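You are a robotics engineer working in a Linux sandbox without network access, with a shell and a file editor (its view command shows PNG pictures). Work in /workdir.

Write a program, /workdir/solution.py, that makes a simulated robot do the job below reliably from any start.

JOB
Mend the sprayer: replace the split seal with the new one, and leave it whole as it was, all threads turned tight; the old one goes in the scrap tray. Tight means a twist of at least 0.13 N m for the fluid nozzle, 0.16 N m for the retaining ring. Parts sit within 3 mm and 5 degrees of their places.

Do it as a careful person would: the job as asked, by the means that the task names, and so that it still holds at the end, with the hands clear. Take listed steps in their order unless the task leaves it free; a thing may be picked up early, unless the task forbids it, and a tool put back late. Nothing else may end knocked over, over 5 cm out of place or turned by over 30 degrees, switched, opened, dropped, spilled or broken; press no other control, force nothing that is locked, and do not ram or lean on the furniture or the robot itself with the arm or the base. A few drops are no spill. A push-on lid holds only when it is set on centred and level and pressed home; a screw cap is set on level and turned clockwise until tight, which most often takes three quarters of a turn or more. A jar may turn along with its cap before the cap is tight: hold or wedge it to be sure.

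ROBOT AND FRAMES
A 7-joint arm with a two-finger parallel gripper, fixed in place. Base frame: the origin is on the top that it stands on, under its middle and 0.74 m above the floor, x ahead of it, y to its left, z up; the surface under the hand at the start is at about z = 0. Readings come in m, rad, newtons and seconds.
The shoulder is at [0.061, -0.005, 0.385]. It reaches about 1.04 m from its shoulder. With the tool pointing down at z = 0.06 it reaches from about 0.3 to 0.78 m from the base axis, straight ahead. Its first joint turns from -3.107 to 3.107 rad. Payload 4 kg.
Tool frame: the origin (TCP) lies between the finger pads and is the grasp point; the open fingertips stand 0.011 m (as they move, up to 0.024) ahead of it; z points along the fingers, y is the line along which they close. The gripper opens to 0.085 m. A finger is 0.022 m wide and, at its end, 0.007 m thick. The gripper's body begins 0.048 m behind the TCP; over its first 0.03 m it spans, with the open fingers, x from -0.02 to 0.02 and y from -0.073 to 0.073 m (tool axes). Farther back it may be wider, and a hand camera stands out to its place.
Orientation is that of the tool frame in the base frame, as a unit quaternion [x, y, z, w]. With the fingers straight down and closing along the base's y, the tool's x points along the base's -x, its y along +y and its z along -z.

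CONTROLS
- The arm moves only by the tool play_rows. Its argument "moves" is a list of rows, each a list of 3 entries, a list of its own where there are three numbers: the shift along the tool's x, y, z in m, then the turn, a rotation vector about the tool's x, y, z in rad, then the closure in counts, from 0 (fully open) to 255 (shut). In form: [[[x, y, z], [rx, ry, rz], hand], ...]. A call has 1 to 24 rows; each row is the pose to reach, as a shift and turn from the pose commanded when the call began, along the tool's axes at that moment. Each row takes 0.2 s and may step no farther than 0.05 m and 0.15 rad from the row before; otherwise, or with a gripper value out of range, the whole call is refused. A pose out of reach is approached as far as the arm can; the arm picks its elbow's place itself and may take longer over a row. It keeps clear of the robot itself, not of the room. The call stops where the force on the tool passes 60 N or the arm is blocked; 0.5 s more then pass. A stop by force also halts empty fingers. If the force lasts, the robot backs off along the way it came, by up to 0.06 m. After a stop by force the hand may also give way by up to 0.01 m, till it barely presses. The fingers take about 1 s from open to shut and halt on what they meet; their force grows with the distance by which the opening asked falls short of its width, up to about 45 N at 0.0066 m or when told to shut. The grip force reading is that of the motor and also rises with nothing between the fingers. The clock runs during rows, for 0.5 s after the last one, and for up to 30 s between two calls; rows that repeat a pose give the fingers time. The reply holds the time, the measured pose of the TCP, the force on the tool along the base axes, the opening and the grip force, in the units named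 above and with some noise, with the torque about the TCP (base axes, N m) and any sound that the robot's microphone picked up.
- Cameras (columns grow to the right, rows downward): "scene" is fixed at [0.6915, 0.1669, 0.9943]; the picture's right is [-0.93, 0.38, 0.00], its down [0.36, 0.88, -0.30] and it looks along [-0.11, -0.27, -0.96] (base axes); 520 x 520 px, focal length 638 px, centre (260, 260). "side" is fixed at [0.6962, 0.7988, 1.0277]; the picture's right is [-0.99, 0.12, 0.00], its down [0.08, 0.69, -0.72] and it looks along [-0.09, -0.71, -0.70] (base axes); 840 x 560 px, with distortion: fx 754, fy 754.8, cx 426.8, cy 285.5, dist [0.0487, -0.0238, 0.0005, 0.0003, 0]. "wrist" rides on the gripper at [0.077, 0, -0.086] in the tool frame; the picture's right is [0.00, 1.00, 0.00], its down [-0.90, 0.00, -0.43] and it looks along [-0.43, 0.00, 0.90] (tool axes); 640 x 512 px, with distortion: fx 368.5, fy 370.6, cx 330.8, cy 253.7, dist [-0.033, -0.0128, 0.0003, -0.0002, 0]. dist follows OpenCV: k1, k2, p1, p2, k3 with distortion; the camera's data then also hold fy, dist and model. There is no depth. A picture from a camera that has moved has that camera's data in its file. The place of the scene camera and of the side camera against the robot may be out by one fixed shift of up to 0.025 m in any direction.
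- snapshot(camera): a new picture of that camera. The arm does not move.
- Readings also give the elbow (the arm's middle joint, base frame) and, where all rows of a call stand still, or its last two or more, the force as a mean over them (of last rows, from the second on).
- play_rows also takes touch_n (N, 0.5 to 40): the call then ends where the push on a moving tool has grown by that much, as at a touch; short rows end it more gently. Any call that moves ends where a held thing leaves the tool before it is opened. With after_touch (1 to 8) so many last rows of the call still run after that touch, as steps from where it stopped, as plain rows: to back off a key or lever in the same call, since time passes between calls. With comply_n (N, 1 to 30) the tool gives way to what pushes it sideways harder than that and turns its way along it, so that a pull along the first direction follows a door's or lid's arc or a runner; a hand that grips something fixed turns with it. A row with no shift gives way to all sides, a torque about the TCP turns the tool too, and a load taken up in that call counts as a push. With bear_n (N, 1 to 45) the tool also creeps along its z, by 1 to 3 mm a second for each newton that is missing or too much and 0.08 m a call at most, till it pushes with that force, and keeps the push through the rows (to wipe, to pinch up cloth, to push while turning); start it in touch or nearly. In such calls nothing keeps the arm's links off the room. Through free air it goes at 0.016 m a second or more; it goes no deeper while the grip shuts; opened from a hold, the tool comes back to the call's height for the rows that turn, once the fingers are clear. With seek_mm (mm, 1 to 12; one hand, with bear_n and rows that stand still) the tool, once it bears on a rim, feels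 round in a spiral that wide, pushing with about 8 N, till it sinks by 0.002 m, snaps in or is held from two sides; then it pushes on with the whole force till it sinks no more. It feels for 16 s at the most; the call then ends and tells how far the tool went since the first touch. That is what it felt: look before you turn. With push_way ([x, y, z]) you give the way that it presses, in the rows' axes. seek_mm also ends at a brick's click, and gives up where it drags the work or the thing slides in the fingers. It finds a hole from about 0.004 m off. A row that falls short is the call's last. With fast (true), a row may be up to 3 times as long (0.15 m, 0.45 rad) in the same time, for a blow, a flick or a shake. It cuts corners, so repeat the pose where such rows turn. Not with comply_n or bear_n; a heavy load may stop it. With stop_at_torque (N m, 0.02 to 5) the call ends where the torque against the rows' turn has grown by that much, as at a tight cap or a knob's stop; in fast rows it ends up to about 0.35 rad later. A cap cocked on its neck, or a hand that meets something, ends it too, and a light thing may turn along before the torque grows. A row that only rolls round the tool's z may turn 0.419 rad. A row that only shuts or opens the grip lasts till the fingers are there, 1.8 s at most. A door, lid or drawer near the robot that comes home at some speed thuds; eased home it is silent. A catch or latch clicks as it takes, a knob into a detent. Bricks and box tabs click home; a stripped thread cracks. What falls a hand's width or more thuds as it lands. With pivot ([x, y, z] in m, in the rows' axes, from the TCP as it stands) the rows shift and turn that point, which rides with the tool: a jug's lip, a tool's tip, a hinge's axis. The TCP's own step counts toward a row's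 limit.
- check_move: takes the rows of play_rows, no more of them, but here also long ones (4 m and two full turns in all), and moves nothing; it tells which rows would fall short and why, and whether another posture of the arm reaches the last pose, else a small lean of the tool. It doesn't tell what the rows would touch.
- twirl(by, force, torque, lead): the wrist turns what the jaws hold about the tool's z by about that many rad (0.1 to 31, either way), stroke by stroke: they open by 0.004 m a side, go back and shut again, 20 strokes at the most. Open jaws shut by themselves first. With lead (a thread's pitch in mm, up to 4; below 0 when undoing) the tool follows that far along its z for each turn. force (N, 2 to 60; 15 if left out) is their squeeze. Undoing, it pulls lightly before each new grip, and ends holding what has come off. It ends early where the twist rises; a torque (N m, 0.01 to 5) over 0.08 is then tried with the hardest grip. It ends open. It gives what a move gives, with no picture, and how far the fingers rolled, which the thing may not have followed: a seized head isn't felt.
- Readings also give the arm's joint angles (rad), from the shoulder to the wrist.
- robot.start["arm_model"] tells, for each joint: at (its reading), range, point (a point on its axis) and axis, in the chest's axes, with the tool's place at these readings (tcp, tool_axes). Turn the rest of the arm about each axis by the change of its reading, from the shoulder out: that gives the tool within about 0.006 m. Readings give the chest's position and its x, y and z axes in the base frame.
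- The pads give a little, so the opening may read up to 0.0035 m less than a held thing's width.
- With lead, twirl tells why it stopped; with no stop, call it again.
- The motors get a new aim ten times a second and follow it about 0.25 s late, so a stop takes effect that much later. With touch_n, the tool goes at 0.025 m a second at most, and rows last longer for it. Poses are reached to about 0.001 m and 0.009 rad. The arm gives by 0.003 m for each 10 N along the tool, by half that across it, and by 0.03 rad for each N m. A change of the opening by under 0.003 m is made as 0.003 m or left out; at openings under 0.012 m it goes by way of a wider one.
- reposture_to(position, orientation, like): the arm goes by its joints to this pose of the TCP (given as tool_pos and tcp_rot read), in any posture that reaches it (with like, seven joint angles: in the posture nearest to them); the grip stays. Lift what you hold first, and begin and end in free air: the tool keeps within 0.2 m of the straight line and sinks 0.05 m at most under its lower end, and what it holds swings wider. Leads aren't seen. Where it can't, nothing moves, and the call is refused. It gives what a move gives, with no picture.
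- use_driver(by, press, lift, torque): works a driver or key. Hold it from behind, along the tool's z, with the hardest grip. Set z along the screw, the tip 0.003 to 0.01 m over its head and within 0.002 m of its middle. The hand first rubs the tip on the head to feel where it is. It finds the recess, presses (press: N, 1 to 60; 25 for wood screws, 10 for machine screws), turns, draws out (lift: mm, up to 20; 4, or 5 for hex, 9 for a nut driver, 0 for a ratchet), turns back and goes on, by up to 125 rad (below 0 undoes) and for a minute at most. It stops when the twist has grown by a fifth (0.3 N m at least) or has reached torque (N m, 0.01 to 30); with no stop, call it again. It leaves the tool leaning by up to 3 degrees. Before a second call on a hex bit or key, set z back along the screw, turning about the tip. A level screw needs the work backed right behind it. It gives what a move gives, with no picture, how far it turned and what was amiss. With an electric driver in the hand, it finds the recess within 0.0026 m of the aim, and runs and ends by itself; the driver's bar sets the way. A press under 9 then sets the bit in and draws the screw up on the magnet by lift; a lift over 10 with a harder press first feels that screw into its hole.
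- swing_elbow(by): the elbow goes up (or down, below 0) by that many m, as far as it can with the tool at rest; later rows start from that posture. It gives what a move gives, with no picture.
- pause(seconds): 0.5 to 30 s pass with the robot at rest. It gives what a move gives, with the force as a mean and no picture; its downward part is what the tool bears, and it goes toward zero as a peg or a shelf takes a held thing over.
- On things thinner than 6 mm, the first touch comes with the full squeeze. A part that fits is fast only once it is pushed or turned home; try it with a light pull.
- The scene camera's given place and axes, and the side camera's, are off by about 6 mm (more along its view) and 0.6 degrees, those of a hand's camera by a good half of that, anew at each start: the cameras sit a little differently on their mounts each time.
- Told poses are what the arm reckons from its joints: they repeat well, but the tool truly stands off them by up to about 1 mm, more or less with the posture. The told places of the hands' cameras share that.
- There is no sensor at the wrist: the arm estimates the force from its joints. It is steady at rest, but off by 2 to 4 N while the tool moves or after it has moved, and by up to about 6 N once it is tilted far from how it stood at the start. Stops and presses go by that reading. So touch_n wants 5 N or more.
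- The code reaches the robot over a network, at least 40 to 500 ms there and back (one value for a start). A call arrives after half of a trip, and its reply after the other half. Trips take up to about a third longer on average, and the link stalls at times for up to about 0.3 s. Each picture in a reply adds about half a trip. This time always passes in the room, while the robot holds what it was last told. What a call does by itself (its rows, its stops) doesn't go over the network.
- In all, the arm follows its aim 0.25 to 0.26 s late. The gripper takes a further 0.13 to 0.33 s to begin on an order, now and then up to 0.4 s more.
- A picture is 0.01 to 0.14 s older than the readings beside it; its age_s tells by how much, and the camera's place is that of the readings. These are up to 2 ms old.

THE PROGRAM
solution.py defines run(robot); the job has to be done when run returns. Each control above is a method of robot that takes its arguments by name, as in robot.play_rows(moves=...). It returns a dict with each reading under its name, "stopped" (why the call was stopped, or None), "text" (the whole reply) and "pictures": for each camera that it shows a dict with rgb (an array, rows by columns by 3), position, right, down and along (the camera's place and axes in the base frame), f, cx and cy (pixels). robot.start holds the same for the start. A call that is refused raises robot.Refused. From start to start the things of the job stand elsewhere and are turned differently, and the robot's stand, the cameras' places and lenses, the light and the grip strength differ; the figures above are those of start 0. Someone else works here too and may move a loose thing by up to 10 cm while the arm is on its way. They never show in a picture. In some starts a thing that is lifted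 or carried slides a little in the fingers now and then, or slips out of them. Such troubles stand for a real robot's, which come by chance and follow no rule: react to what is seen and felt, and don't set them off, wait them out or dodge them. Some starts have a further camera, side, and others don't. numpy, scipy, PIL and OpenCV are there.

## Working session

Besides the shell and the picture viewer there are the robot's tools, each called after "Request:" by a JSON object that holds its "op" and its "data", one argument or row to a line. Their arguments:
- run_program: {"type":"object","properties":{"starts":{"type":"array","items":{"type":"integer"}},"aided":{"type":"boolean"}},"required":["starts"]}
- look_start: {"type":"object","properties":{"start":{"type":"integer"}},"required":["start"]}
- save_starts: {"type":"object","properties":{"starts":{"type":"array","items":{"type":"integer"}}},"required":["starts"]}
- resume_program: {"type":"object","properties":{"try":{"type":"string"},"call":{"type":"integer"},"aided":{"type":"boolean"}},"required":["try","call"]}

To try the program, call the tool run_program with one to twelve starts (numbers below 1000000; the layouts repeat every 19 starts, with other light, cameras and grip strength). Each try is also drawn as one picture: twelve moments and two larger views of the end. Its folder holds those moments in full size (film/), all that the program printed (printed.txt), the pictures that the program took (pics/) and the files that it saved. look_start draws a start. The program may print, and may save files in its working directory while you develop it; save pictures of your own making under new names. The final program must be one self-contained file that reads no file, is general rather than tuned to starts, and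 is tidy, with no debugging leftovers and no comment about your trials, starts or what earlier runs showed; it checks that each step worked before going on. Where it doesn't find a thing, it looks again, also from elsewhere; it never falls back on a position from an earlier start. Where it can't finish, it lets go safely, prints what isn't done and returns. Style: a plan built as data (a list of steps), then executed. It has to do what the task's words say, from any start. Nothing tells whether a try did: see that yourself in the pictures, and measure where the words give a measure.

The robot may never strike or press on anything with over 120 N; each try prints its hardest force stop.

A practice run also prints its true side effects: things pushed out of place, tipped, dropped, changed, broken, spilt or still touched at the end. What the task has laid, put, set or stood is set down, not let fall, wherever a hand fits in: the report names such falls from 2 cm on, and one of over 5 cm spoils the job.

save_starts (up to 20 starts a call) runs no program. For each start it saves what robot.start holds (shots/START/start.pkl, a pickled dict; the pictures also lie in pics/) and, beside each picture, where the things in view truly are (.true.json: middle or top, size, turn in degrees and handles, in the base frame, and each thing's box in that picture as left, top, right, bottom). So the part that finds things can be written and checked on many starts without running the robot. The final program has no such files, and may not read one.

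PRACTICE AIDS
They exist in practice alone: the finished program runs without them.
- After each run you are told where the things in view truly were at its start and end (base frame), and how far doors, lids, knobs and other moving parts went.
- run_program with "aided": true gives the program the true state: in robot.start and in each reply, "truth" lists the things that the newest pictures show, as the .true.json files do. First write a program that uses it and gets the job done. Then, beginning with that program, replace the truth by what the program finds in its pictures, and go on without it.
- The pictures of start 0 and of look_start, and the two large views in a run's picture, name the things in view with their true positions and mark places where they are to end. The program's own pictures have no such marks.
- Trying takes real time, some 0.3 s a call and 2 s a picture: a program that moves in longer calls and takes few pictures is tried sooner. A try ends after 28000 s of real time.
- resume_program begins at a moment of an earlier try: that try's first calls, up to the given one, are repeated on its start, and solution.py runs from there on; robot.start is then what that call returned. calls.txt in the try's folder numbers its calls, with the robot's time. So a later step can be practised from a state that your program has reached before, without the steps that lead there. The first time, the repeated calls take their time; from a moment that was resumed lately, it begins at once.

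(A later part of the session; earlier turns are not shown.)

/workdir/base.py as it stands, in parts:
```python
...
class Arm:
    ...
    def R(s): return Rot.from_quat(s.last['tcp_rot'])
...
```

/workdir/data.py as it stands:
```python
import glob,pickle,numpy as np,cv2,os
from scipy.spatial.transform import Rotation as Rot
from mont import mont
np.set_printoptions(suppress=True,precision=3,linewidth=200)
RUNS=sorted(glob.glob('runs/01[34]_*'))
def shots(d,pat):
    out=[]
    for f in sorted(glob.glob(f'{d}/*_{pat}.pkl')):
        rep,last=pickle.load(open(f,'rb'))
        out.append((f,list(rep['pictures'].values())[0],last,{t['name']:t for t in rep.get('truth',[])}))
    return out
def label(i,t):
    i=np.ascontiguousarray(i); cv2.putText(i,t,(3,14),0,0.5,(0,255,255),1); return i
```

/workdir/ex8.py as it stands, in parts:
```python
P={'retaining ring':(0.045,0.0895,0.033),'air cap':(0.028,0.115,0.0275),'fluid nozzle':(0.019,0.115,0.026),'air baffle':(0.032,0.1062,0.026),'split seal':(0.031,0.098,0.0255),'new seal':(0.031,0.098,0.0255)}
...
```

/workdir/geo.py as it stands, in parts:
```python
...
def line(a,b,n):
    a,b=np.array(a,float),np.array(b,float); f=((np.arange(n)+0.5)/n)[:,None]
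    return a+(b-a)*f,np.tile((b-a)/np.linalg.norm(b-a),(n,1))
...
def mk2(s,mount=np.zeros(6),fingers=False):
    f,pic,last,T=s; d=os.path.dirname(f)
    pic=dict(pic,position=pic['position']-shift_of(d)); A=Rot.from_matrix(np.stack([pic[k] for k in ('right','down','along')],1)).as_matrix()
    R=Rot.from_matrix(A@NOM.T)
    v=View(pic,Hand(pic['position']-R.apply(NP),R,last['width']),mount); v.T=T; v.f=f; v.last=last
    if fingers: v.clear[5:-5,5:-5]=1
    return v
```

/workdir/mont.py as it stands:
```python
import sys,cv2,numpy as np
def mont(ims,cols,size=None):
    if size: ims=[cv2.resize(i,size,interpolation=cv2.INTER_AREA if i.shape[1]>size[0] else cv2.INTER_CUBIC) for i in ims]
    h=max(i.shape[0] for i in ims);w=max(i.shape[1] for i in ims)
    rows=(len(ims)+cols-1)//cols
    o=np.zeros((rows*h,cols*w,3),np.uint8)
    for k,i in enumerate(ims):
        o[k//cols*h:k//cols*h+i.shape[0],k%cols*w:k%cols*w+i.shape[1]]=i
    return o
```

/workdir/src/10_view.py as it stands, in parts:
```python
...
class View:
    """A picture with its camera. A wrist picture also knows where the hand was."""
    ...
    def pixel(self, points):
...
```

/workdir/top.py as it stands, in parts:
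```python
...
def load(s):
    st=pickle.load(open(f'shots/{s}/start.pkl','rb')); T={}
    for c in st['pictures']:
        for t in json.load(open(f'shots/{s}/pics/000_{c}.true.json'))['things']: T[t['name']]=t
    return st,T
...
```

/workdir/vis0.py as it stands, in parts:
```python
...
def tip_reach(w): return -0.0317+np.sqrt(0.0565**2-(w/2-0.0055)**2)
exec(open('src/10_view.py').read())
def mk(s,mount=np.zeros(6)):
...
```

View /workdir/v/s.png

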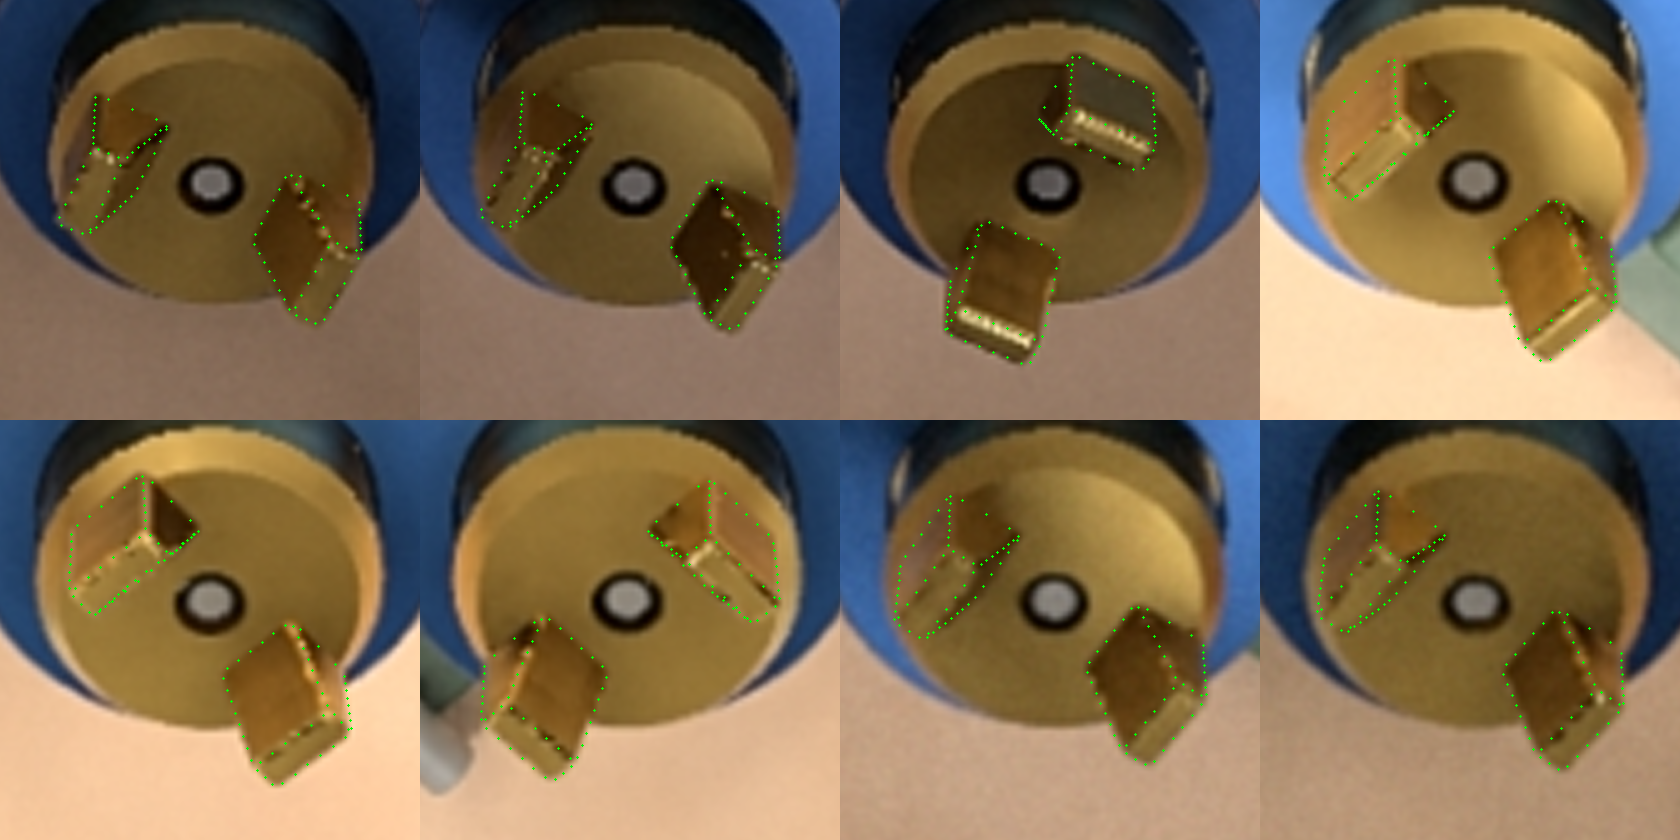

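```bash
cd /workdir; python3 - <<'E'
from geo import *
from top import load
B=[((-0.02,0.02),(-0.073,0.073),(-0.078,-0.048)),((-0.045,0.045),(-0.045,0.045),(-0.31,-0.078)),((0.02,0.105),(-0.03,0.03),(-0.14,-0.07)),((-0.085,-0.02),(-0.03,0.03),(-0.2,-0.12))]
ims=[]
for s in (0,1,3,5,7,12,14,16):
    st,T=load(s); v=View(st['pictures']['side']); R=Rot.from_quat(st['tcp_rot']); p=np.array(st['tool_pos'])
    c=v.pixel(p+[0,0,0.1]); z=2.0; m=np.array([[z,0,240-c[0]*z],[0,z,260-c[1]*z]])
    im=cv2.warpAffine(np.clip(255*(v.rgb[...,::-1]/255.)**0.6,0,255).astype(np.uint8),m,(480,520),flags=cv2.INTER_CUBIC)
    for b,col in zip(B,[(0,255,0),(255,255,0),(0,0,255),(255,0,255)]):
        C=v.pixel(p+R.apply(list(itertools.product(*b))))@m[:,:2].T+m[:,2]
        for i in range(8):
            for k in (1,2,4):
                if not i&k: cv2.line(im,tuple(C[i].astype(int)),tuple(C[i^k].astype(int)),col,1)
    ims.append(im)
cv2.imwrite('v/s.png',mont(ims,4))
E
```

```text
(no output)
```

View /workdir/v/s.png

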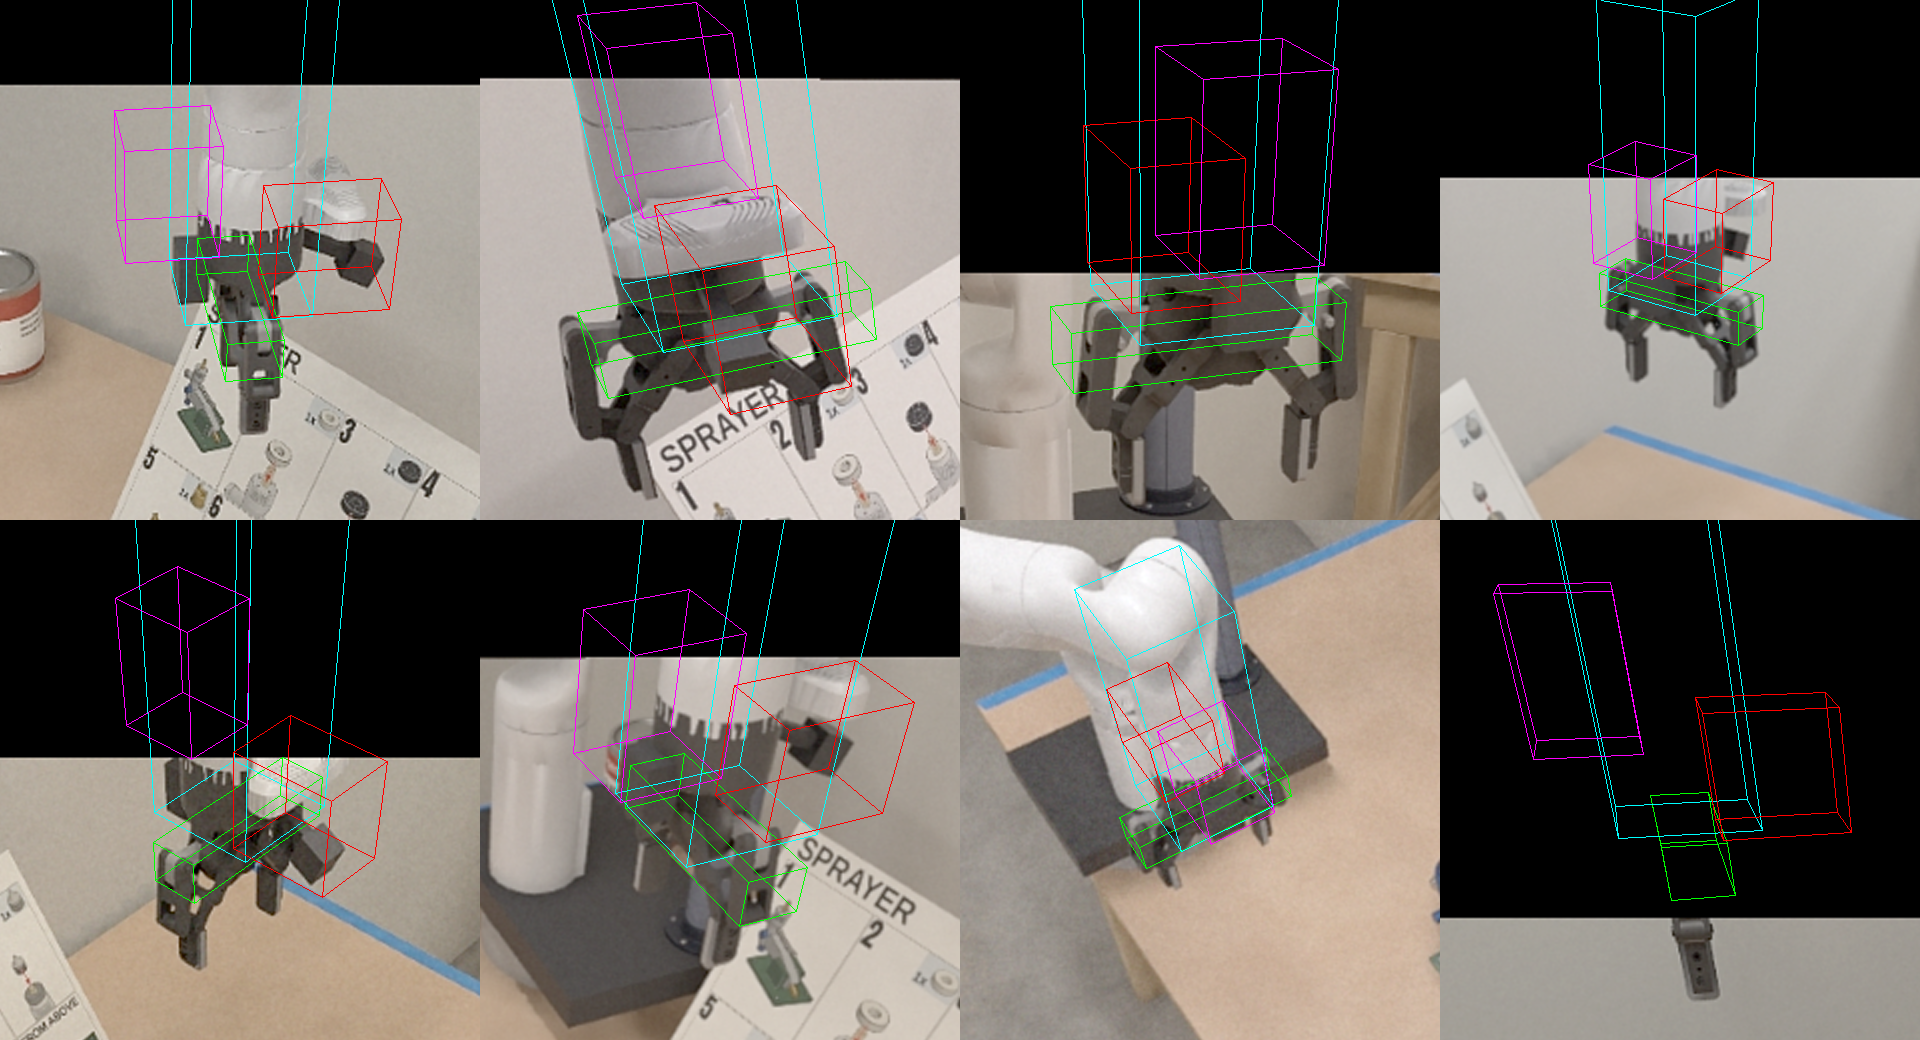

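```bash
cd /workdir; cp src/10_view.py old_view.py; sed -i "s#src/10_view.py#old_view.py#" vis0.py
cat > src/00_head.py <<'E'
"""Mend the spray gun: strip its head, scrap the split seal and rebuild it on the new one.

Things are found by fitting their outlines to the edges in the wrist camera's pictures.
Lengths are in m and angles in rad, but for the tables that are given with mm().
"""

import itertools
from dataclasses import dataclass, replace
from functools import cached_property
from typing import NamedTuple

import cv2
import numpy as np
from scipy.ndimage import distance_transform_edt, gaussian_filter1d
from scipy.spatial.transform import Rotation as Rot


class Setback(Exception):
    """A step did not work out; it may be tried again."""


# ---------------------------------------------------------------- geometry

UP = np.array([0.0, 0.0, 1.0])
LEVEL = np.eye(3)[:2]
UPRIGHT = Rot.identity()


def mm(*values):
    return np.array(values, float) / 1000


def wrap(angle, period=2 * np.pi):
    return (angle + period / 2) % period - period / 2


def way(angle):
    """The level unit vector at this angle, or one for each of several."""
    return np.stack([np.cos(angle), np.sin(angle), 0 * angle], -1)


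def spin(angle):
    return Rot.from_rotvec(angle * UP)


def apart(a, b):
    """The level distance between places."""
    return np.linalg.norm((a - b)[..., :2], axis=-1)


def lattice(*axes):
    return np.stack(np.meshgrid(*axes, indexing="ij"), -1).reshape(-1, len(axes))


def circle(radius, z, middle=0.0):
    """Points and tangents of a level circle."""
    ways = way(np.linspace(0, 2 * np.pi, max(16, int(radius * 5000)), endpoint=False))
    return middle + ways * radius + z * UP, np.cross(UP, ways)


def line(start, end, gap=0.0015):
    """Points and tangents of a straight line."""
    length = np.linalg.norm(end - start)
    count = max(2, int(length / gap))
    shares = (np.arange(count)[:, None] + 0.5) / count
    return start + shares * (end - start), np.tile((end - start) / length, (count, 1))


def join(outlines):
    return tuple(np.concatenate(each) for each in zip(*outlines))


# ---------------------------------------------------------------- the things

# A colour is three ranges, each against the bench top: lightness, blue over red, and green.
BENCH_TOP = ((-0.6, 0.4), (-0.15, 0.19), (-0.07, 0.07))
TRAY_RED = ((-1.3, 0.3), (-1.0, 0.0), (-0.6, -0.12))
STAND_GREEN = ((-1.0, -0.05), (0.05, 0.65), (0.045, 0.25))


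@dataclass(frozen=True, eq=False)
class Part:
    """A round part of the gun's head; its place is the middle of its underside."""

    name: str
    section: np.ndarray  # (radius, height) of the corners of its cut, the outer wall first
    rims: np.ndarray     # (radius, height) of its edges, the plainest from above first
    face: np.ndarray     # (radius, height) of a circle on which its colour shows
    colour: tuple
    width: float         # between the pads
    hold: float          # height of the TCP over its underside
    seat: float          # height of its underside on the gun
    entry: float         # height of what it has to pass over to get there
    pitch: float = 0.0

    @cached_property
    def solid(self):
        """Its cut as a picture with four cells to the mm."""
        cut = np.zeros((160, 120), np.uint8)
        cv2.fillPoly(cut, [np.int32(self.section * 4000 + [0, 8])], 1)
        return cv2.erode(cut, np.ones((3, 3), np.uint8))

    def hides(self, points, eye):
        """Which of these points, in its own frame, it hides from the eye."""
        rays = (eye - points) / np.linalg.norm(eye - points, axis=1, keepdims=True)
        along = np.arange(0.0015, 0.06, 0.0007)[:, None]
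        x, y, z = (points[:, None] + rays[:, None] * along).T * 4000
        cells = np.clip(z + 8, 0, 159).astype(int), np.clip(np.hypot(x, y), 0, 119).astype(int)
        return self.solid[cells].any(0)

    def outline(self, eye, turn=UPRIGHT):
        """Its edges as they show to an eye at this offset from its place."""
        eye = turn.inv().apply(eye)
        edges = [circle(*rim) for rim in self.rims]
        (radius, low), (_, high) = self.section[:2]
        if np.hypot(*eye[:2]) > 3 * radius:
            for side in (1, -1):
                angle = np.arctan2(eye[1], eye[0]) + side * np.arccos(radius / np.hypot(*eye[:2]))
                edges.append(line(radius * way(angle) + low * UP, radius * way(angle) + high * UP))
        points, tangents = join(edges)
        shown = ~self.hides(points, eye)
        return turn.apply(points[shown]), turn.apply(tangents[shown])


RING = Part(
    "retaining ring",
    section=mm((22, 0), (22, 32), (21.3, 33.3), (14.6, 33.3), (14.6, 30.5), (18.5, 30.5),
               (18.5, 0)),
    rims=mm((21.3, 33.3), (14.5, 33.3), (21.7, 0)), face=mm(18, 33.3),
    colour=((-1.3, 0.6), (0.5, 1.8), (-0.1, 0.25)),
    width=0.0445, hold=0.033, seat=0.0895, entry=0.146, pitch=0.0015)
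CAP = Part(
    "air cap",
    section=mm((14, 3), (14, 19), (12, 22), (0, 22), (0, 20), (10, 12), (10, 0), (16.5, 0),
               (16.5, 3)),
    rims=mm((13.85, 18.7), (2.8, 22), (11.9, 22), (16.5, 1.3)), face=mm(5, 22),
    colour=((-1.3, 0.7), (-0.95, 0.1), (0.09, 0.4)),
    width=0.0275, hold=0.0275, seat=0.1147, entry=0.137)
NOZZLE = Part(
    "fluid nozzle",
    section=mm((9.5, 0), (9.5, 10), (5, 17), (1.6, 21.7), (0, 21.7), (0, 0)),
    rims=mm((9.6, 10.7), (1.55, 21.7), (9.4, 0)), face=mm(7, 14),
    colour=((-0.6, 0.5), (0.08, 0.5), (-0.08, 0.08)),
    width=0.0188, hold=0.026, seat=0.115, entry=0.124, pitch=0.00125)
BAFFLE = Part(
    "air baffle",
    section=mm((16, 0), (16, 8.7), (5.3, 8.7), (5.3, 0)),
    rims=mm((15.85, 8.6), (5.3, 8.2), (15.7, 0.4)), face=mm(8.5, 8.7),
    colour=((-1.8, -0.3), (0.12, 0.6), (-0.09, 0.09)),
    width=0.0316, hold=0.026, seat=0.1062, entry=0.124)
NEW_SEAL = Part(
    "new seal",
    section=mm((15.4, 0), (15.4, 8), (5.2, 8), (5.2, 0)),
    rims=mm((15.4, 7.8), (5.1, 7.4), (15.3, 0.2)), face=mm(10, 8),
    colour=((-0.15, 0.8), (0.17, 0.55), (-0.09, 0.09)),
    width=0.0307, hold=0.0255, seat=0.098, entry=0.124)
OLD_SEAL = replace(NEW_SEAL, name="split seal",
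                   colour=((-1.1, 0.0), (-0.5, 0.1), (-0.06, 0.12)))

THREAD = 6 * np.pi  # both threads take three turns
TRAY_FLOOR, TRAY_RIM, TRAY_SIZE = 0.004, 0.026, (0.10, 0.13)

# The gun's frame lies on the bench under its head, with x toward its handle.
GUN_BOXES = mm(((-23, 23), (-23, 23), (0, 146)), ((-56, 0), (-11, 11), (50, 80)),
               ((-12, 12), (-38, 0), (0, 70)), ((0, 160), (-35, 35), (0, 80)),
               ((20, 150), (-56, 56), (0, 10)), ((85, 105), (0, 62), (0, 50)))
STAND_TOP = lattice(mm(45, 55, 65, 110, 120), mm(-48, -40, 40, 48), mm(6))
STAND_EDGES = join(
    [circle(0.0039, 0.0094, mm(x, y, 0)) for x in (33, 136.9) for y in (-42.9, 42.9)]
    + [line(mm(20, y, 5.2), mm(150, y, 5.2), 0.006) for y in (-54.9, 54.9)]
    + [line(mm(x, 20 * side, 5.2), mm(x, 50 * side, 5.2), 0.005)
       for x in (19.7, 150) for side in (1, -1)])
HEAD_EDGES = join([circle(*rim) for rim in mm((21.3, 122.8), (2.85, 136.7), (1.67, 136.7))])


def horn_edges():
    """Points and tangents on the cap's two horns, and the normals of the faces meeting there."""
    foot, top = lattice(mm(22), mm(-3.7, 3.7), mm(5.5, 12.1)), \
        lattice(mm(30.8), mm(-3.8, 3.8), mm(9.1, 11.8))
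    edges = []
    for side in (1, -1):
        corners = np.r_[foot, top][:, ::-1] * [side, side, 1]
        for first, bit in itertools.product(range(8), (1, 2, 4)):
            if not first & bit:
                points, tangents = line(corners[first], corners[first + bit], 0.001)
                normals = []
                for other in {1, 2, 4} - {bit}:
                    a, b, c, d = corners[np.arange(8) & other == first & other]
                    normal = np.cross(d - a, c - b)
                    normals.append(normal * np.sign(normal @ (a - corners.mean(0))))
                edges.append((points, tangents, np.tile(normals, (len(points), 1, 1))))
    return join(edges)


HORN_EDGES, HORN_WIDTH = horn_edges(), 0.0075


# ---------------------------------------------------------------- the hand

WIDE_OPEN = 0.085
HAND_BOXES = mm(((-40, 40), (-40, 40), (-200, -78)), ((40, 100), (-20, 20), (-120, -75)),
                ((40, 90), (-50, 50), (-170, -125)), ((-62, -30), (-25, 25), (-120, -75)))


def tip_reach(opening):
    """How far the fingertips stand ahead of the TCP."""
    return np.sqrt(0.0565 ** 2 - (opening / 2 - 0.0055) ** 2) - 0.0317


def finger_boxes(opening):
    """Boxes in the tool frame that hold the fingers and the gripper's body."""
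    half, tip = 500 * opening, 1000 * tip_reach(opening)
    right = mm(((-11.8, 11.8), (half - 0.6, half + 9), (-20, tip + 0.8)),
               ((-11.8, 11.8), (half, half + 18), (-30, tip - 12)),
               ((-18, 18), (half, half + 32), (-45, tip - 36)),
               ((-20, 20), (0, 73), (-78, -47)))
    return np.r_[right, right * [[1], [-1], [1]]]


def pad_edges():
    """The edges of the wide open pads that face the wrist camera, in the tool frame."""
    ends = mm(((10.4, 44.4, -23.7), (10.4, 44.4, 6.5)), ((10.4, 49.6, -23.7), (10.4, 49.6, 6.5)),
              ((10.4, 45.4, -25.7), (10.4, 48.6, -25.7)), ((10.4, 45.4, 8.5), (10.4, 48.6, 8.5)),
              ((-11.45, 42.9, -21.7), (-11.45, 42.9, 6.8)), ((-6.5, 42.9, 11.8), (5.4, 42.9, 11.8)))
    return join(line(a, b, min(0.002, np.linalg.norm(b - a) / 8))
                for a, b in np.r_[ends, ends * [1, -1, 1]])


PAD_EDGES = pad_edges()
E
cat > src/10_view.py <<'E'


# ---------------------------------------------------------------- pictures

def sample(image, px):
    """Bilinear look-up of an image at pixel positions of any shape (..., 2)."""
    flat = np.asarray(px, np.float32).reshape(-1, 2)
    rows = len(flat) // 1024 + 1
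    grid = np.zeros((rows * 1024, 2), np.float32)
    grid[:len(flat)] = flat
    got = cv2.remap(image, grid.reshape(rows, 1024, 2), None, cv2.INTER_LINEAR)
    return got.reshape(rows * 1024, -1)[:len(flat)].reshape(px.shape[:-1] + image.shape[2:])


def slopes(image):
    """The gradients along the columns and the rows."""
    return [cv2.Sobel(image, cv2.CV_32F, *order, scale=0.125) for order in ((1, 0), (0, 1))]


def told_pose(picture):
    axes = np.stack([picture[key] for key in ("right", "down", "along")], 1)
    return np.array(picture["position"], float), Rot.from_matrix(axes)


class Rig(NamedTuple):
    """How the wrist camera's told pose relates to the tool, and how far it is out."""

    place: np.ndarray                # as told, in the tool frame
    turn: Rot
    drift: np.ndarray = np.zeros(3)  # what all its told places are out by, in the base frame
    mount: np.ndarray = np.zeros(6)  # shift and turn to the true camera, in its own axes


class View:
    """A picture with its camera. With a rig, it also knows where the hand was."""

    def __init__(self, picture, rig=None, opening=None, bench_tint=None):
        self.rgb = np.ascontiguousarray(picture["rgb"])
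        self.focal = np.array([picture["f"], picture.get("fy", picture["f"])], float)
        self.centre = np.array([picture["cx"], picture["cy"]], float)
        self.dist = np.array(picture.get("dist", np.zeros(5)), float)
        self.told_place, self.told_turn = told_pose(picture)
        if rig:
            self.told_place -= rig.drift
            self.hand_turn = self.told_turn * rig.turn.inv()
            self.hand_place = self.told_place - self.hand_turn.apply(rig.place)
        self.set_mount(rig.mount if rig else np.zeros(6))
        self.clear = np.zeros(self.rgb.shape[:2], np.float32)
        self.clear[3:-3, 3:-3] = 1
        for box in finger_boxes(opening) if opening is not None else ():
            px = self.pixel(self.hand_place + self.hand_turn.apply(lattice(*box)))
            cv2.fillConvexPoly(self.clear, cv2.convexHull(np.int32(np.round(px))), 0)
        self.log = np.log(cv2.GaussianBlur(self.rgb.astype(np.float32), (0, 0), 0.8) + 16)
        self.slopes = slopes(self.log)
        self.tint = self.log @ np.float32([[1 / 3, -1, -0.5], [1 / 3, 0, 1], [1 / 3, 1, -0.5]])
        self.usual_tint = np.median(self.tint[self.clear > 0][::5], 0)
        self.tint -= self.usual_tint if bench_tint is None else bench_tint

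    def set_mount(self, mount):
        told_axes = self.told_turn.as_matrix()
        self.place = self.told_place + told_axes @ mount[:3]
        self.axes = told_axes @ cv2.Rodrigues(np.array(mount[3:], float))[0]

    def pixel(self, points):
        local = (points - self.place) @ self.axes
        xy = np.clip(local[..., :2] / np.maximum(local[..., 2:], 1e-3), -1.3, 1.3)
        k1, k2, p1, p2, k3 = self.dist
        x, y = xy[..., 0], xy[..., 1]
        r2 = x * x + y * y
        bend = 1 + r2 * (k1 + r2 * (k2 + r2 * k3))
        bent = np.stack([x * bend + 2 * p1 * x * y + p2 * (r2 + 2 * x * x),
                         y * bend + 2 * p2 * x * y + p1 * (r2 + 2 * y * y)], -1)
        return bent * self.focal + self.centre

    def level_grid(self, z):
        """A square of points at height z round the middle of the view, and their spacing."""
        height, along = self.place[2] - z, self.axes[:, 2]
        gap = min(0.6, 1.2 * height) / 320
        steps = np.arange(-320, 321) * gap
        middle = self.place - along * height / min(along[2], -0.5)
        return np.stack(np.meshgrid(middle[0] + steps, middle[1] + steps, z), -1)[:, :, 0], gap

    def sees(self, points):
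        return sample(self.clear, self.pixel(points)) > 0.99

    def shows(self, points, colour):
        """Which of these points are in sight and have this colour."""
        px = self.pixel(points)
        low, high = np.transpose(colour)
        tint = sample(self.tint, px)
        return ((tint > low) & (tint < high)).all(-1) & (sample(self.clear, px) > 0.99)

    def trace(self, points, tangents):
        """The pixels and unit normals of an outline."""
        px = self.pixel(points)
        ahead = self.pixel(points + 1e-4 * tangents) - px
        ahead /= np.linalg.norm(ahead, axis=-1, keepdims=True) + 1e-12
        return px, np.stack([ahead[..., 1], -ahead[..., 0]], -1)

    def contrast(self, px, normal):
        """How strong an edge with this normal is at these pixels, from 0 to 1."""
        gx, gy = (sample(slope, px) for slope in self.slopes)
        nx, ny = normal[..., :1], normal[..., 1:]
        across = np.linalg.norm(gx * nx + gy * ny, axis=-1)
        along = np.linalg.norm(gx * ny - gy * nx, axis=-1)
        strength = np.maximum(across - 0.5 * along, 0)
        return strength / (strength + 0.06) * (sample(self.clear, px) > 0.99)

    def best_shift(self, points, tangents, shifts):
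        """Which of these shifts lays an outline best on the picture's edges."""
        scores = self.contrast(*self.trace(points + shifts[:, None], tangents)).mean(1)
        return shifts[scores.argmax()]

    def edges_near(self, px, normal, reach):
        """The strongest edge within reach pixels along each normal, with its weight."""
        steps = np.arange(-reach, reach + 0.01, 0.25)
        got = self.contrast(px[:, None] + steps[:, None] * normal[:, None], normal[:, None])
        best = np.argmax(got * (1 - 0.15 * (steps / reach) ** 2), 1)
        inner = np.clip(best, 1, len(steps) - 2)
        a, b, c = (got[np.arange(len(px)), inner + k] for k in (-1, 0, 1))
        shift = steps[inner] + 0.25 * np.clip(0.5 * (c - a) / (2 * b - a - c + 1e-6), -2, 2)
        return px + shift[:, None] * normal, b * ((best == inner) & (a > 0) & (c > 0))


def fit_edges(trace, views, start, spread, reaches=(2, 1.5, 1.5)):
    """Move parameters till the traced outlines lie on edges in all views.

    trace(parameters) gives pixels and normals for each view; spread is how far each
    parameter may plausibly lie from its start. Returns the parameters and, for each view,
    the mean contrast along the outline where it is in sight.
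    """
    start, spread = np.array(start, float), np.array(spread, float)
    step, units = np.zeros(len(start)), np.eye(len(start))

    def pixels(at):
        return np.concatenate([px for px, _ in trace(start + at * spread)])

    for reach in reaches:
        lines = trace(start + step * spread)
        px, normal = join(lines)
        goal, weight = join(view.edges_near(*each, reach) for view, each in zip(views, lines))
        miss = ((px - goal) * normal).sum(1)
        slope = np.stack([((pixels(step + 0.01 * e) - px) * normal).sum(1) / 0.01 for e in units])
        change = np.zeros(len(step))
        for _ in range(6):
            weighted = slope * weight ** 2 / (1 + ((miss + change @ slope) / 0.5) ** 2)
            change = -np.linalg.solve(weighted @ slope.T + units, weighted @ miss + step)
        step += change
    best = start + step * spread
    return best, [view.contrast(px, normal).sum() / max(sample(view.clear, px).sum(), len(px) / 2)
                  for view, (px, normal) in zip(views, trace(best))]
E
cat > src/20_find.py <<'E'


# ---------------------------------------------------------------- finding things in a view

class Sighting(NamedTuple):
    place: np.ndarray
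    turn: Rot = UPRIGHT
    score: float = 1.0


PLAIN = 0.42  # the contrast from which an outline counts as seen


def fit_part(view, part, place, reach, ways=LEVEL, turn=UPRIGHT):
    """Where a part shows best, within reach of a place along the given ways."""
    points, tangents = part.outline(view.place - place, turn)
    count = int(reach * view.focal[0] / np.linalg.norm(view.place - place) / 1.3) + 1
    shifts = lattice(*[np.linspace(-reach, reach, 2 * count + 1)] * len(ways)) @ ways
    start = place + view.best_shift(points + place, tangents, shifts)
    shift, (score,) = fit_edges(lambda s: [view.trace(points + start + s @ ways, tangents)],
                                [view], np.zeros(len(ways)), np.full(len(ways), 0.002))
    return Sighting(start + shift @ ways, turn, score)


def has_colour(view, part, place):
    return view.shows(circle(*part.face, place)[0], part.colour).mean() > 0.4


def peaks(image, radius, count):
    """The indices of an image's highest local maxima, the highest first."""
    size = 2 * int(radius) + 1
    tops = np.argwhere((image == cv2.dilate(image, np.ones((size, size)))) & (image > 0))
    return [tuple(top) for top in tops[np.argsort(-image[tuple(tops.T)])[:count]]]


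def upright_sightings(view, part, z):
    """Where the part is seen standing at height z, the best sighting first."""
    radius, height = part.rims[0]
    grid, gap = view.level_grid(z + height)
    gx, gy = slopes(sample(view.log, view.pixel(grid)))
    energy = (gx * gx + gy * gy).sum(-1)
    weight = view.sees(grid) / (energy + 0.04 * np.sqrt(energy) + 1e-9)
    steps = np.arange(-int(radius / gap) - 4, int(radius / gap) + 5)
    x, y = np.meshgrid(steps, steps)
    band = np.exp(-0.5 * (np.hypot(x, y) - radius / gap) ** 2)
    band /= band.sum() * (x * x + y * y + 1e-9)
    roundness = (cv2.filter2D((gx * gx - gy * gy).sum(-1) * weight, -1, band * (x * x - y * y))
                 + cv2.filter2D((gx * gy).sum(-1) * weight, -1, band * 4 * x * y))
    coloured = cv2.blur(np.float32(view.shows(grid, part.colour)), (len(steps),) * 2) > 0.05
    places = [grid[top] - height * UP for top in peaks(roundness * coloured, radius / gap, 10)]
    fits = [fit_part(view, part, place, 0.003) for place in places]
    fits = [fit for fit in fits if fit.score > PLAIN and has_colour(view, part, fit.place)]
    return sorted(fits, key=lambda fit: -fit.score)


def gun_sightings(view):
    """Where a blue ring is seen at the head's height with a green stand beside it."""
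    found = []
    yaws = np.radians(np.arange(0, 360, 2))
    for ring in upright_sightings(view, RING, RING.seat):
        foot = ring.place - RING.seat * UP
        green = [view.shows(foot + spin(yaw).apply(STAND_TOP), STAND_GREEN).mean() for yaw in yaws]
        green = gaussian_filter1d(green, 3, mode="wrap")
        if green.max() > 0.35:
            found.append(Sighting(foot, spin(yaws[green.argmax()]), ring.score * green.max()))
    return sorted(found, key=lambda gun: -gun.score)


def tray_sightings(view, z):
    """The red patches that might be the tray; the score is how much of one is in sight."""
    grid, gap = view.level_grid(z + TRAY_RIM / 2)
    red = cv2.morphologyEx(np.uint8(view.shows(grid, TRAY_RED)), cv2.MORPH_OPEN, np.ones((5, 5)))
    found = []
    for contour in cv2.findContours(red, cv2.RETR_EXTERNAL, cv2.CHAIN_APPROX_SIMPLE)[0]:
        (column, row), size, _ = cv2.minAreaRect(contour)
        shares = np.sort(size) * gap / TRAY_SIZE
        if cv2.contourArea(contour) * gap ** 2 > 0.002 and shares.max() < 1.4:
            middle = grid[0, 0] + [column * gap, row * gap, TRAY_FLOOR - TRAY_RIM / 2]
            found.append(Sighting(middle, score=shares.min()))
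    return sorted(found, key=lambda tray: -tray.score)


def horn_yaw(views, place):
    """The direction of the horns of the cap at this place, but for half a turn."""
    points, tangents, normals = HORN_EDGES
    yaws = np.radians(np.arange(0, 180, 0.5))
    scores = np.zeros(len(yaws))
    for view, (k, yaw) in itertools.product(views, enumerate(yaws)):
        turn = spin(yaw)
        rays = turn.inv().apply(view.place - place) - points
        shown = ((normals * rays[:, None]).sum(-1) > 0).any(1)
        edges = view.trace(place + turn.apply(points[shown]), turn.apply(tangents[shown]))
        scores[k] += view.contrast(*edges).mean()
    return yaws[gaussian_filter1d(scores, 4, mode="wrap").argmax()]


# ---------------------------------------------------------------- calibrating the wrist camera

MOUNT_SPREAD = [0.003] * 3 + [0.005] * 3


def trace_pads(view):
    points, tangents = PAD_EDGES
    turn = view.hand_turn
    return view.trace(view.hand_place + turn.apply(points), turn.apply(tangents))


def rig_from_pads(picture, reading):
    """A first calibration from one picture of the open fingers."""
    place, turn = told_pose(picture)
    back = Rot.from_quat(reading["tcp_rot"]).inv()
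    rig = Rig(back.apply(place - reading["tool_pos"]), back * turn)
    view = View(picture, rig)
    points, tangents = (view.hand_turn.apply(each) for each in PAD_EDGES)
    across, along = np.arange(-9, 9.1, 0.75), np.arange(-16, 16.1, 2)
    shifts = turn.apply(lattice(across, across, along) / 1000)
    shift = view.best_shift(view.hand_place + points[::2], tangents[::2], shifts)

    def trace(mount):
        view.set_mount(mount)
        return [trace_pads(view)]

    start = np.r_[-turn.inv().apply(shift), 0, 0, 0]
    mount, (score,) = fit_edges(trace, [view], start, [0.003] * 3 + [0.001] * 3, (4, 3, 2, 1.5))
    if score < 0.6:
        raise Setback("the fingers don't show in the wrist picture")
    return rig._replace(mount=mount)


def calibrate(rig, shots, gun):
    """Fit the camera's mount and the gun together to (picture, reading) pairs from all round."""
    turns = Rot.from_quat([reading["tcp_rot"] for _, reading in shots])
    offsets = [told_pose(picture)[0] - reading["tool_pos"] for picture, reading in shots]
    terms = np.concatenate([np.c_[axes, LEVEL.T] for axes in turns.as_matrix()])
    fit = np.linalg.lstsq(terms, np.concatenate(offsets), rcond=None)[0]
    told_turns = Rot.from_quat([told_pose(picture)[1].as_quat() for picture, _ in shots])
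    rig = Rig(fit[:3], (turns.inv() * told_turns).mean(), fit[3:] @ LEVEL, rig.mount)
    views = [View(picture, rig, WIDE_OPEN) for picture, _ in shots]
    unmasked = [View(picture, rig) for picture, _ in shots]

    steps = np.arange(-0.006, 0.0061, 0.0005)
    place = np.median([view.best_shift(*HEAD_EDGES, gun.place + lattice(steps, steps) @ LEVEL)
                       for view in views], 0)

    def trace(values):
        for view in views + unmasked:
            view.set_mount(values[:6])
        points, tangents = (spin(values[9]).apply(each) for each in join([HEAD_EDGES, STAND_EDGES]))
        return ([view.trace(values[6:9] + points, tangents) for view in views]
                + [trace_pads(view) for view in unmasked])

    def score(values):
        return sum(view.contrast(*edges).mean() for view, edges in zip(views, trace(values)))

    yaws = gun.turn.as_rotvec()[2] + np.arange(-0.3, 0.3, 0.008)
    start = max((np.r_[rig.mount, place, yaw] for yaw in yaws), key=score)
    values, scores = fit_edges(trace, views + unmasked, start, MOUNT_SPREAD + [0.002] * 3 + [0.02],
                               (4, 4, 3, 2, 1.5, 1.5))
    if min(scores) < 0.5:
        raise Setback("the gun's outline doesn't fit all pictures")
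    return rig._replace(mount=values[:6]), Sighting(values[6:9], spin(values[9]), min(scores))
E
cat > off.py <<'E'
import glob,pickle,os,time,collections,sys
from mont import mont
for f in sorted(glob.glob('/workdir/src/*.py')): exec(compile(open(f).read(),f,'exec'))
np.set_printoptions(suppress=True,precision=3,linewidth=200)
from data import shots,RUNS,label
PARTS={p.name:p for p in (RING,CAP,NOZZLE,BAFFLE,NEW_SEAL,OLD_SEAL)}
def overlay(v,P,size=300,margin=1.5,gamma=0.7):
    px=v.pixel(P); c=(px.min(0)+px.max(0))/2; z=size/margin/max(np.ptp(px,axis=0).max(),20); m=np.array([[z,0,size/2-c[0]*z],[0,z,size/2-c[1]*z]])
    im=cv2.warpAffine(np.uint8(255*(v.rgb[...,::-1]/255.)**gamma),m,(size,size),flags=cv2.INTER_CUBIC)
    for p in px@m[:,:2].T+m[:,2]: cv2.circle(im,tuple(np.round(p).astype(int)),1,(0,255,0),-1)
    return im
E
cat > t1.py <<'E'
from off import *
M=pickle.load(open('M2.pkl','rb')); out={}
for d in RUNS:
    t=time.time(); S=shots(d,'over')+shots(d,'cal'); T=S[1][3]['air cap']
    rig=rig_from_pads(S[0][1],S[0][2]); m0=rig.mount
    v=View(S[0][1],rig,0.085); G=gun_sightings(v)
    Gs=gun_sightings(View(shots(d,'scene')[0][1]))
    rig,gun=calibrate(rig,[(s[1],s[2]) for s in S],G[0])
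    print(d[5:],len(G),round(G[0].score,2),round(np.degrees(wrap(G[0].turn.as_rotvec()[2]-np.radians(T['yaw']))),1),len(Gs),(m0-rig.mount)[:3]*1e3,'gun',(gun.place-np.array(T['centre'])*[1,1,0])*1e3,round(np.degrees(wrap(gun.turn.as_rotvec()[2]-np.radians(T['yaw']))),2),round(gun.score,2),(rig.mount-M[d][:6])*1e3,round(time.time()-t,1))
    out[d]=rig,gun,v.usual_tint
pickle.dump({d:(tuple(r),tuple(g),t) for d,(r,g,t) in out.items()},open('M3.pkl','wb'))
E
python3 t1.py
```

```text
013_start1 1 0.72 1.0 0 [ 0.628 -0.664 -0.545] gun [-1.24   0.43  -0.191] 0.02 0.72 [ 0.119 -0.141 -0.013 -0.144 -0.483  0.605] 1.1
013_start10 1 0.7 0.0 0 [-1.403 -0.232  0.508] gun [1.248 0.044 1.428] 0.13 0.7 [-0.44   0.346 -1.047 -0.588  1.986 -3.06 ] 0.9
013_start17 1 0.7 0.0 0 [0.137 1.381 0.279] gun [0.12  0.229 0.121] 0.13 0.68 [-0.177 -0.083 -0.151 -0.598  0.589 -0.466] 1.0
013_start4 1 0.66 1.0 1 [0.979 0.655 0.337] gun [ 0.811  0.096 -0.261] -0.0 0.68 [-0.138 -0.05   0.002  0.277  0.394  0.108] 1.1
013_start6 1 0.7 -1.0 1 [ 1.018 -0.077 -0.84 ] gun [ 0.619 -0.313  0.312] -0.14 0.68 [-0.177  0.56  -0.014  1.407  0.291  0.647] 1.0
013_start9 1 0.71 -1.0 1 [-0.426 -0.434 -0.269] gun [ 0.668 -0.32  -0.109] 0.06 0.71 [ 0.29   0.388 -0.304  0.912 -1.002  0.994] 1.1
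014_start19 1 0.68 1.0 1 [ 0.242 -0.934 -0.469] gun [-0.565  0.402 -0.017] 0.01 0.68 [ 0.195  0.08  -0.102  0.087 -1.14   2.291] 0.9
014_start20 1 0.7 1.0 0 [ 1.308 -0.285  0.381] gun [-0.025  0.264 -0.162] 0.06 0.72 [ 0.158 -0.015 -0.096  0.097 -0.092 -1.505] 0.9
014_start21 1 0.7 1.0 1 [-1.279  1.325  0.205] gun [0.296 0.105 0.154] 0.06 0.69 [-0.148  0.023 -0.125 -0.174  0.764 -0.584] 0.9
014_start22 1 0.69 1.0 1 [ 0.359 -1.258 -0.094] gun [ 0.297  0.589 -0.247] -0.09 0.68 [ 0.371 -0.245  0.083 -0.63  -1.145 -0.231] 1.0
014_start23 1 0.67 -1.0 1 [-0.005 -0.774 -0.427] gun [0.577 0.353 0.175] -0.01 0.69 [ 0.254 -0.078 -0.226 -0.894 -0.963  0.723] 1.0
014_start25 1 0.7 1.0 1 [-0.713  1.08   0.417] gun [ 0.151 -0.201 -0.114] 0.03 0.66 [ 0.069 -0.044  0.064  0.048 -0.66   1.201] 1.0
014_start28 1 0.68 1.0 1 [-1.371 -0.103 -0.33 ] gun [0.655 0.331 0.191] 0.14 0.69 [-0.41  -0.056  0.224 -0.096  1.455 -1.061] 1.0
014_start29 1 0.68 0.0 1 [0.141 0.986 0.551] gun [0.438 0.642 0.163] 0.24 0.71 [-0.057  0.084  0.051  0.429  0.046 -0.056] 1.0
014_start30 1 0.71 0.0 1 [1.181 0.412 0.229] gun [ 0.271  0.46  -0.359] -0.04 0.7 [-0.013 -0.215  0.168 -0.118 -0.151  0.896] 1.0
014_start36 1 0.7 0.0 1 [ 0.644 -1.449 -0.064] gun [-0.267 -0.121 -0.207] 0.07 0.68 [-0.171 -0.182 -0.149 -0.491  0.536 -0.095] 1.1
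014_start37 1 0.67 1.0 1 [ 0.746 -0.017  0.162] gun [1.013 0.423 0.787] -0.18 0.66 [ 0.309  0.106 -0.012 -0.889 -1.609  1.904] 1.1
014_start38 1 0.7 1.0 1 [ 0.8    0.586 -0.139] gun [-0.528  0.106 -0.15 ] -0.06 0.69 [ 0.075 -0.078  0.13   0.2   -0.478  1.089] 1.1
```

```bash
cd /workdir; cat > t2.py <<'E'
from off import *
from multiprocessing import Pool
cv2.setNumThreads(1)
M=pickle.load(open('M3.pkl','rb'))
def work(d):
    rig,gun,tint=M[d]; rig=Rig(*rig); gun=Sighting(*gun); R=[]; ims=[]
    for s in shots(d,'over')+shots(d,'find *')+shots(d,'table *')+shots(d,'tray')+shots(d,'cal')[:2]:
        v=View(s[1],rig,s[2]['width'],tint); T=s[3]; tag=s[0].split('/')[-1][3:6]
        for n,p in PARTS.items():
            if tag in('tab','cal') and n not in s[0] and n!='new seal': continue
            z=gun.place[2]+(TRAY_FLOOR if p is OLD_SEAL else 0)
            F=upright_sightings(v,p,z); t=T.get(n); c=None
            if t and t['foot_top_z'][0]<0.006: c=np.array(t['centre'])*[1,1,0]+z*UP
            hit=[f for f in F if c is not None and apart(f.place,c)<0.004]
            vis=c is not None and v.sees(circle(*p.rims[0],c)[0]).mean()>0.9
            if vis:
                R.append((n,tag,'hit' if hit else 'miss',hit[0].score if hit else 0,v.hand_turn.inv().apply(hit[0].place-c)[:2] if hit else None))
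                if not hit:
                    f=fit_part(v,p,c,0.003); ims.append(label(overlay(v,p.outline(v.place-c)[0]+f.place,190),'M%s %s %.2f %d'%(d[14:],n[:5],f.score,has_colour(v,p,f.place))))
            for f in F:
                if not any(f is h for h in hit):
                    R.append((n,tag,'false',f.score,None)); ims.append(label(overlay(v,p.outline(v.place-f.place)[0]+f.place,190),'F%s %s %.2f'%(d[14:],n[:8],f.score)))
        if 'gun scrap' in T:
            for f in tray_sightings(v,gun.place[2]): R.append(('tray','full' if f.score>0.9 else 'part','hit' if apart(f.place,np.array(T['gun scrap']['top']))<0.07 else 'false',f.score,(f.place-T['gun scrap']['top'])[:2]))
    return R,ims
t=time.time()
with Pool(2) as P: O=P.map(work,RUNS)
R=[r for o in O for r in o[0]]; ims=[i for o in O for i in o[1]]
for k in sorted({r[:3] for r in R}):
    a=[r for r in R if r[:3]==k]; e=np.array([r[4] for r in a if r[4] is not None])*1e3
    print(k,len(a),np.percentile([r[3] for r in a],[0,50,100]).round(2),*( (e.mean(0).round(2),e.std(0).round(2)) if len(e) else ()))
print(time.time()-t,len(ims))
if ims: cv2.imwrite('v/s.png',mont(ims[::max(1,len(ims)//50)][:60],10))
E
python3 t2.py
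```

```text
('air baffle', 'fin', 'false') 43 [0.42 0.48 0.73]
('air baffle', 'fin', 'hit') 17 [0.73 0.76 0.81] [ 0.14 -0.28] [0.85 0.47]
('air baffle', 'ove', 'false') 30 [0.42 0.48 0.64]
('air baffle', 'tab', 'false') 1 [0.8 0.8 0.8]
('air baffle', 'tab', 'hit') 34 [0.75 0.8  0.82] [ 0.15 -0.19] [0.75 0.46]
('air baffle', 'tab', 'miss') 1 [0. 0. 0.]
('air baffle', 'tra', 'false') 2 [0.43 0.44 0.45]
('air cap', 'fin', 'false') 20 [0.42 0.45 0.6 ]
('air cap', 'fin', 'hit') 47 [0.6  0.68 0.79] [ 0.03 -0.17] [0.59 0.59]
('air cap', 'fin', 'miss') 4 [0. 0. 0.]
('air cap', 'ove', 'false') 28 [0.44 0.54 0.61]
('air cap', 'tab', 'false') 3 [0.42 0.45 0.47]
('air cap', 'tab', 'hit') 30 [0.65 0.7  0.74] [ 0.05 -0.09] [0.57 0.44]
('air cap', 'tab', 'miss') 4 [0. 0. 0.]
('air cap', 'tra', 'false') 3 [0.42 0.45 0.46]
('air cap', 'tra', 'hit') 1 [0.74 0.74 0.74] [2.98 0.06] [0. 0.]
('fluid nozzle', 'fin', 'false') 106 [0.42 0.48 0.61]
('fluid nozzle', 'fin', 'hit') 35 [0.52 0.6  0.66] [-0.01 -0.21] [0.78 0.63]
('fluid nozzle', 'fin', 'miss') 2 [0. 0. 0.]
('fluid nozzle', 'ove', 'false') 58 [0.43 0.54 0.67]
('fluid nozzle', 'tab', 'false') 4 [0.44 0.45 0.46]
('fluid nozzle', 'tab', 'hit') 34 [0.53 0.58 0.65] [-0.24 -0.29] [0.67 0.58]
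('fluid nozzle', 'tra', 'false') 17 [0.43 0.51 0.61]
('fluid nozzle', 'tra', 'hit') 2 [0.62 0.63 0.64] [-0.85  0.82] [0.54 0.1 ]
('fluid nozzle', 'tra', 'miss') 1 [0. 0. 0.]
('new seal', 'cal', 'false') 18 [0.42 0.43 0.5 ]
('new seal', 'cal', 'hit') 19 [0.64 0.76 0.78] [ 0.04 -0.07] [0.46 0.57]
('new seal', 'fin', 'false') 37 [0.42 0.46 0.68]
('new seal', 'fin', 'hit') 19 [0.76 0.81 0.85] [ 0.09 -0.26] [0.53 0.56]
('new seal', 'ove', 'false') 16 [0.43 0.47 0.74]
('new seal', 'ove', 'hit') 12 [0.71 0.83 0.85] [-0.04  0.13] [0.99 1.08]
('new seal', 'ove', 'miss') 1 [0. 0. 0.]
('new seal', 'tab', 'false') 2 [0.46 0.48 0.5 ]
('new seal', 'tab', 'hit') 20 [0.74 0.77 0.81] [ 0.17 -0.4 ] [0.56 0.5 ]
('new seal', 'tab', 'miss') 1 [0. 0. 0.]
('new seal', 'tra', 'false') 9 [0.45 0.53 0.57]
('retaining ring', 'fin', 'false') 1 [0.58 0.58 0.58]
('retaining ring', 'fin', 'hit') 65 [0.76 0.79 0.84] [ 0.56 -0.26] [0.72 0.63]
('retaining ring', 'ove', 'false') 23 [0.42 0.68 0.74]
('retaining ring', 'tab', 'hit') 34 [0.73 0.75 0.79] [ 0.82 -0.11] [0.75 0.49]
('split seal', 'fin', 'false') 26 [0.43 0.68 0.72]
('split seal', 'fin', 'hit') 8 [0.76 0.79 0.81] [ 0.39 -0.76] [0.32 0.39]
('split seal', 'ove', 'false') 11 [0.43 0.51 0.63]
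('split seal', 'tab', 'hit') 17 [0.64 0.71 0.8 ] [ 0.48 -0.04] [0.58 0.51]
('split seal', 'tra', 'false') 21 [0.42 0.46 0.55]
('tray', 'full', 'hit') 51 [0.92 1.05 1.17] [-1.94 -0.95] [7.29 2.91]
('tray', 'part', 'hit') 16 [0.28 0.71 0.89] [ 27.08 -12.04] [29.64 13.98]
126.64293503761292 493
```

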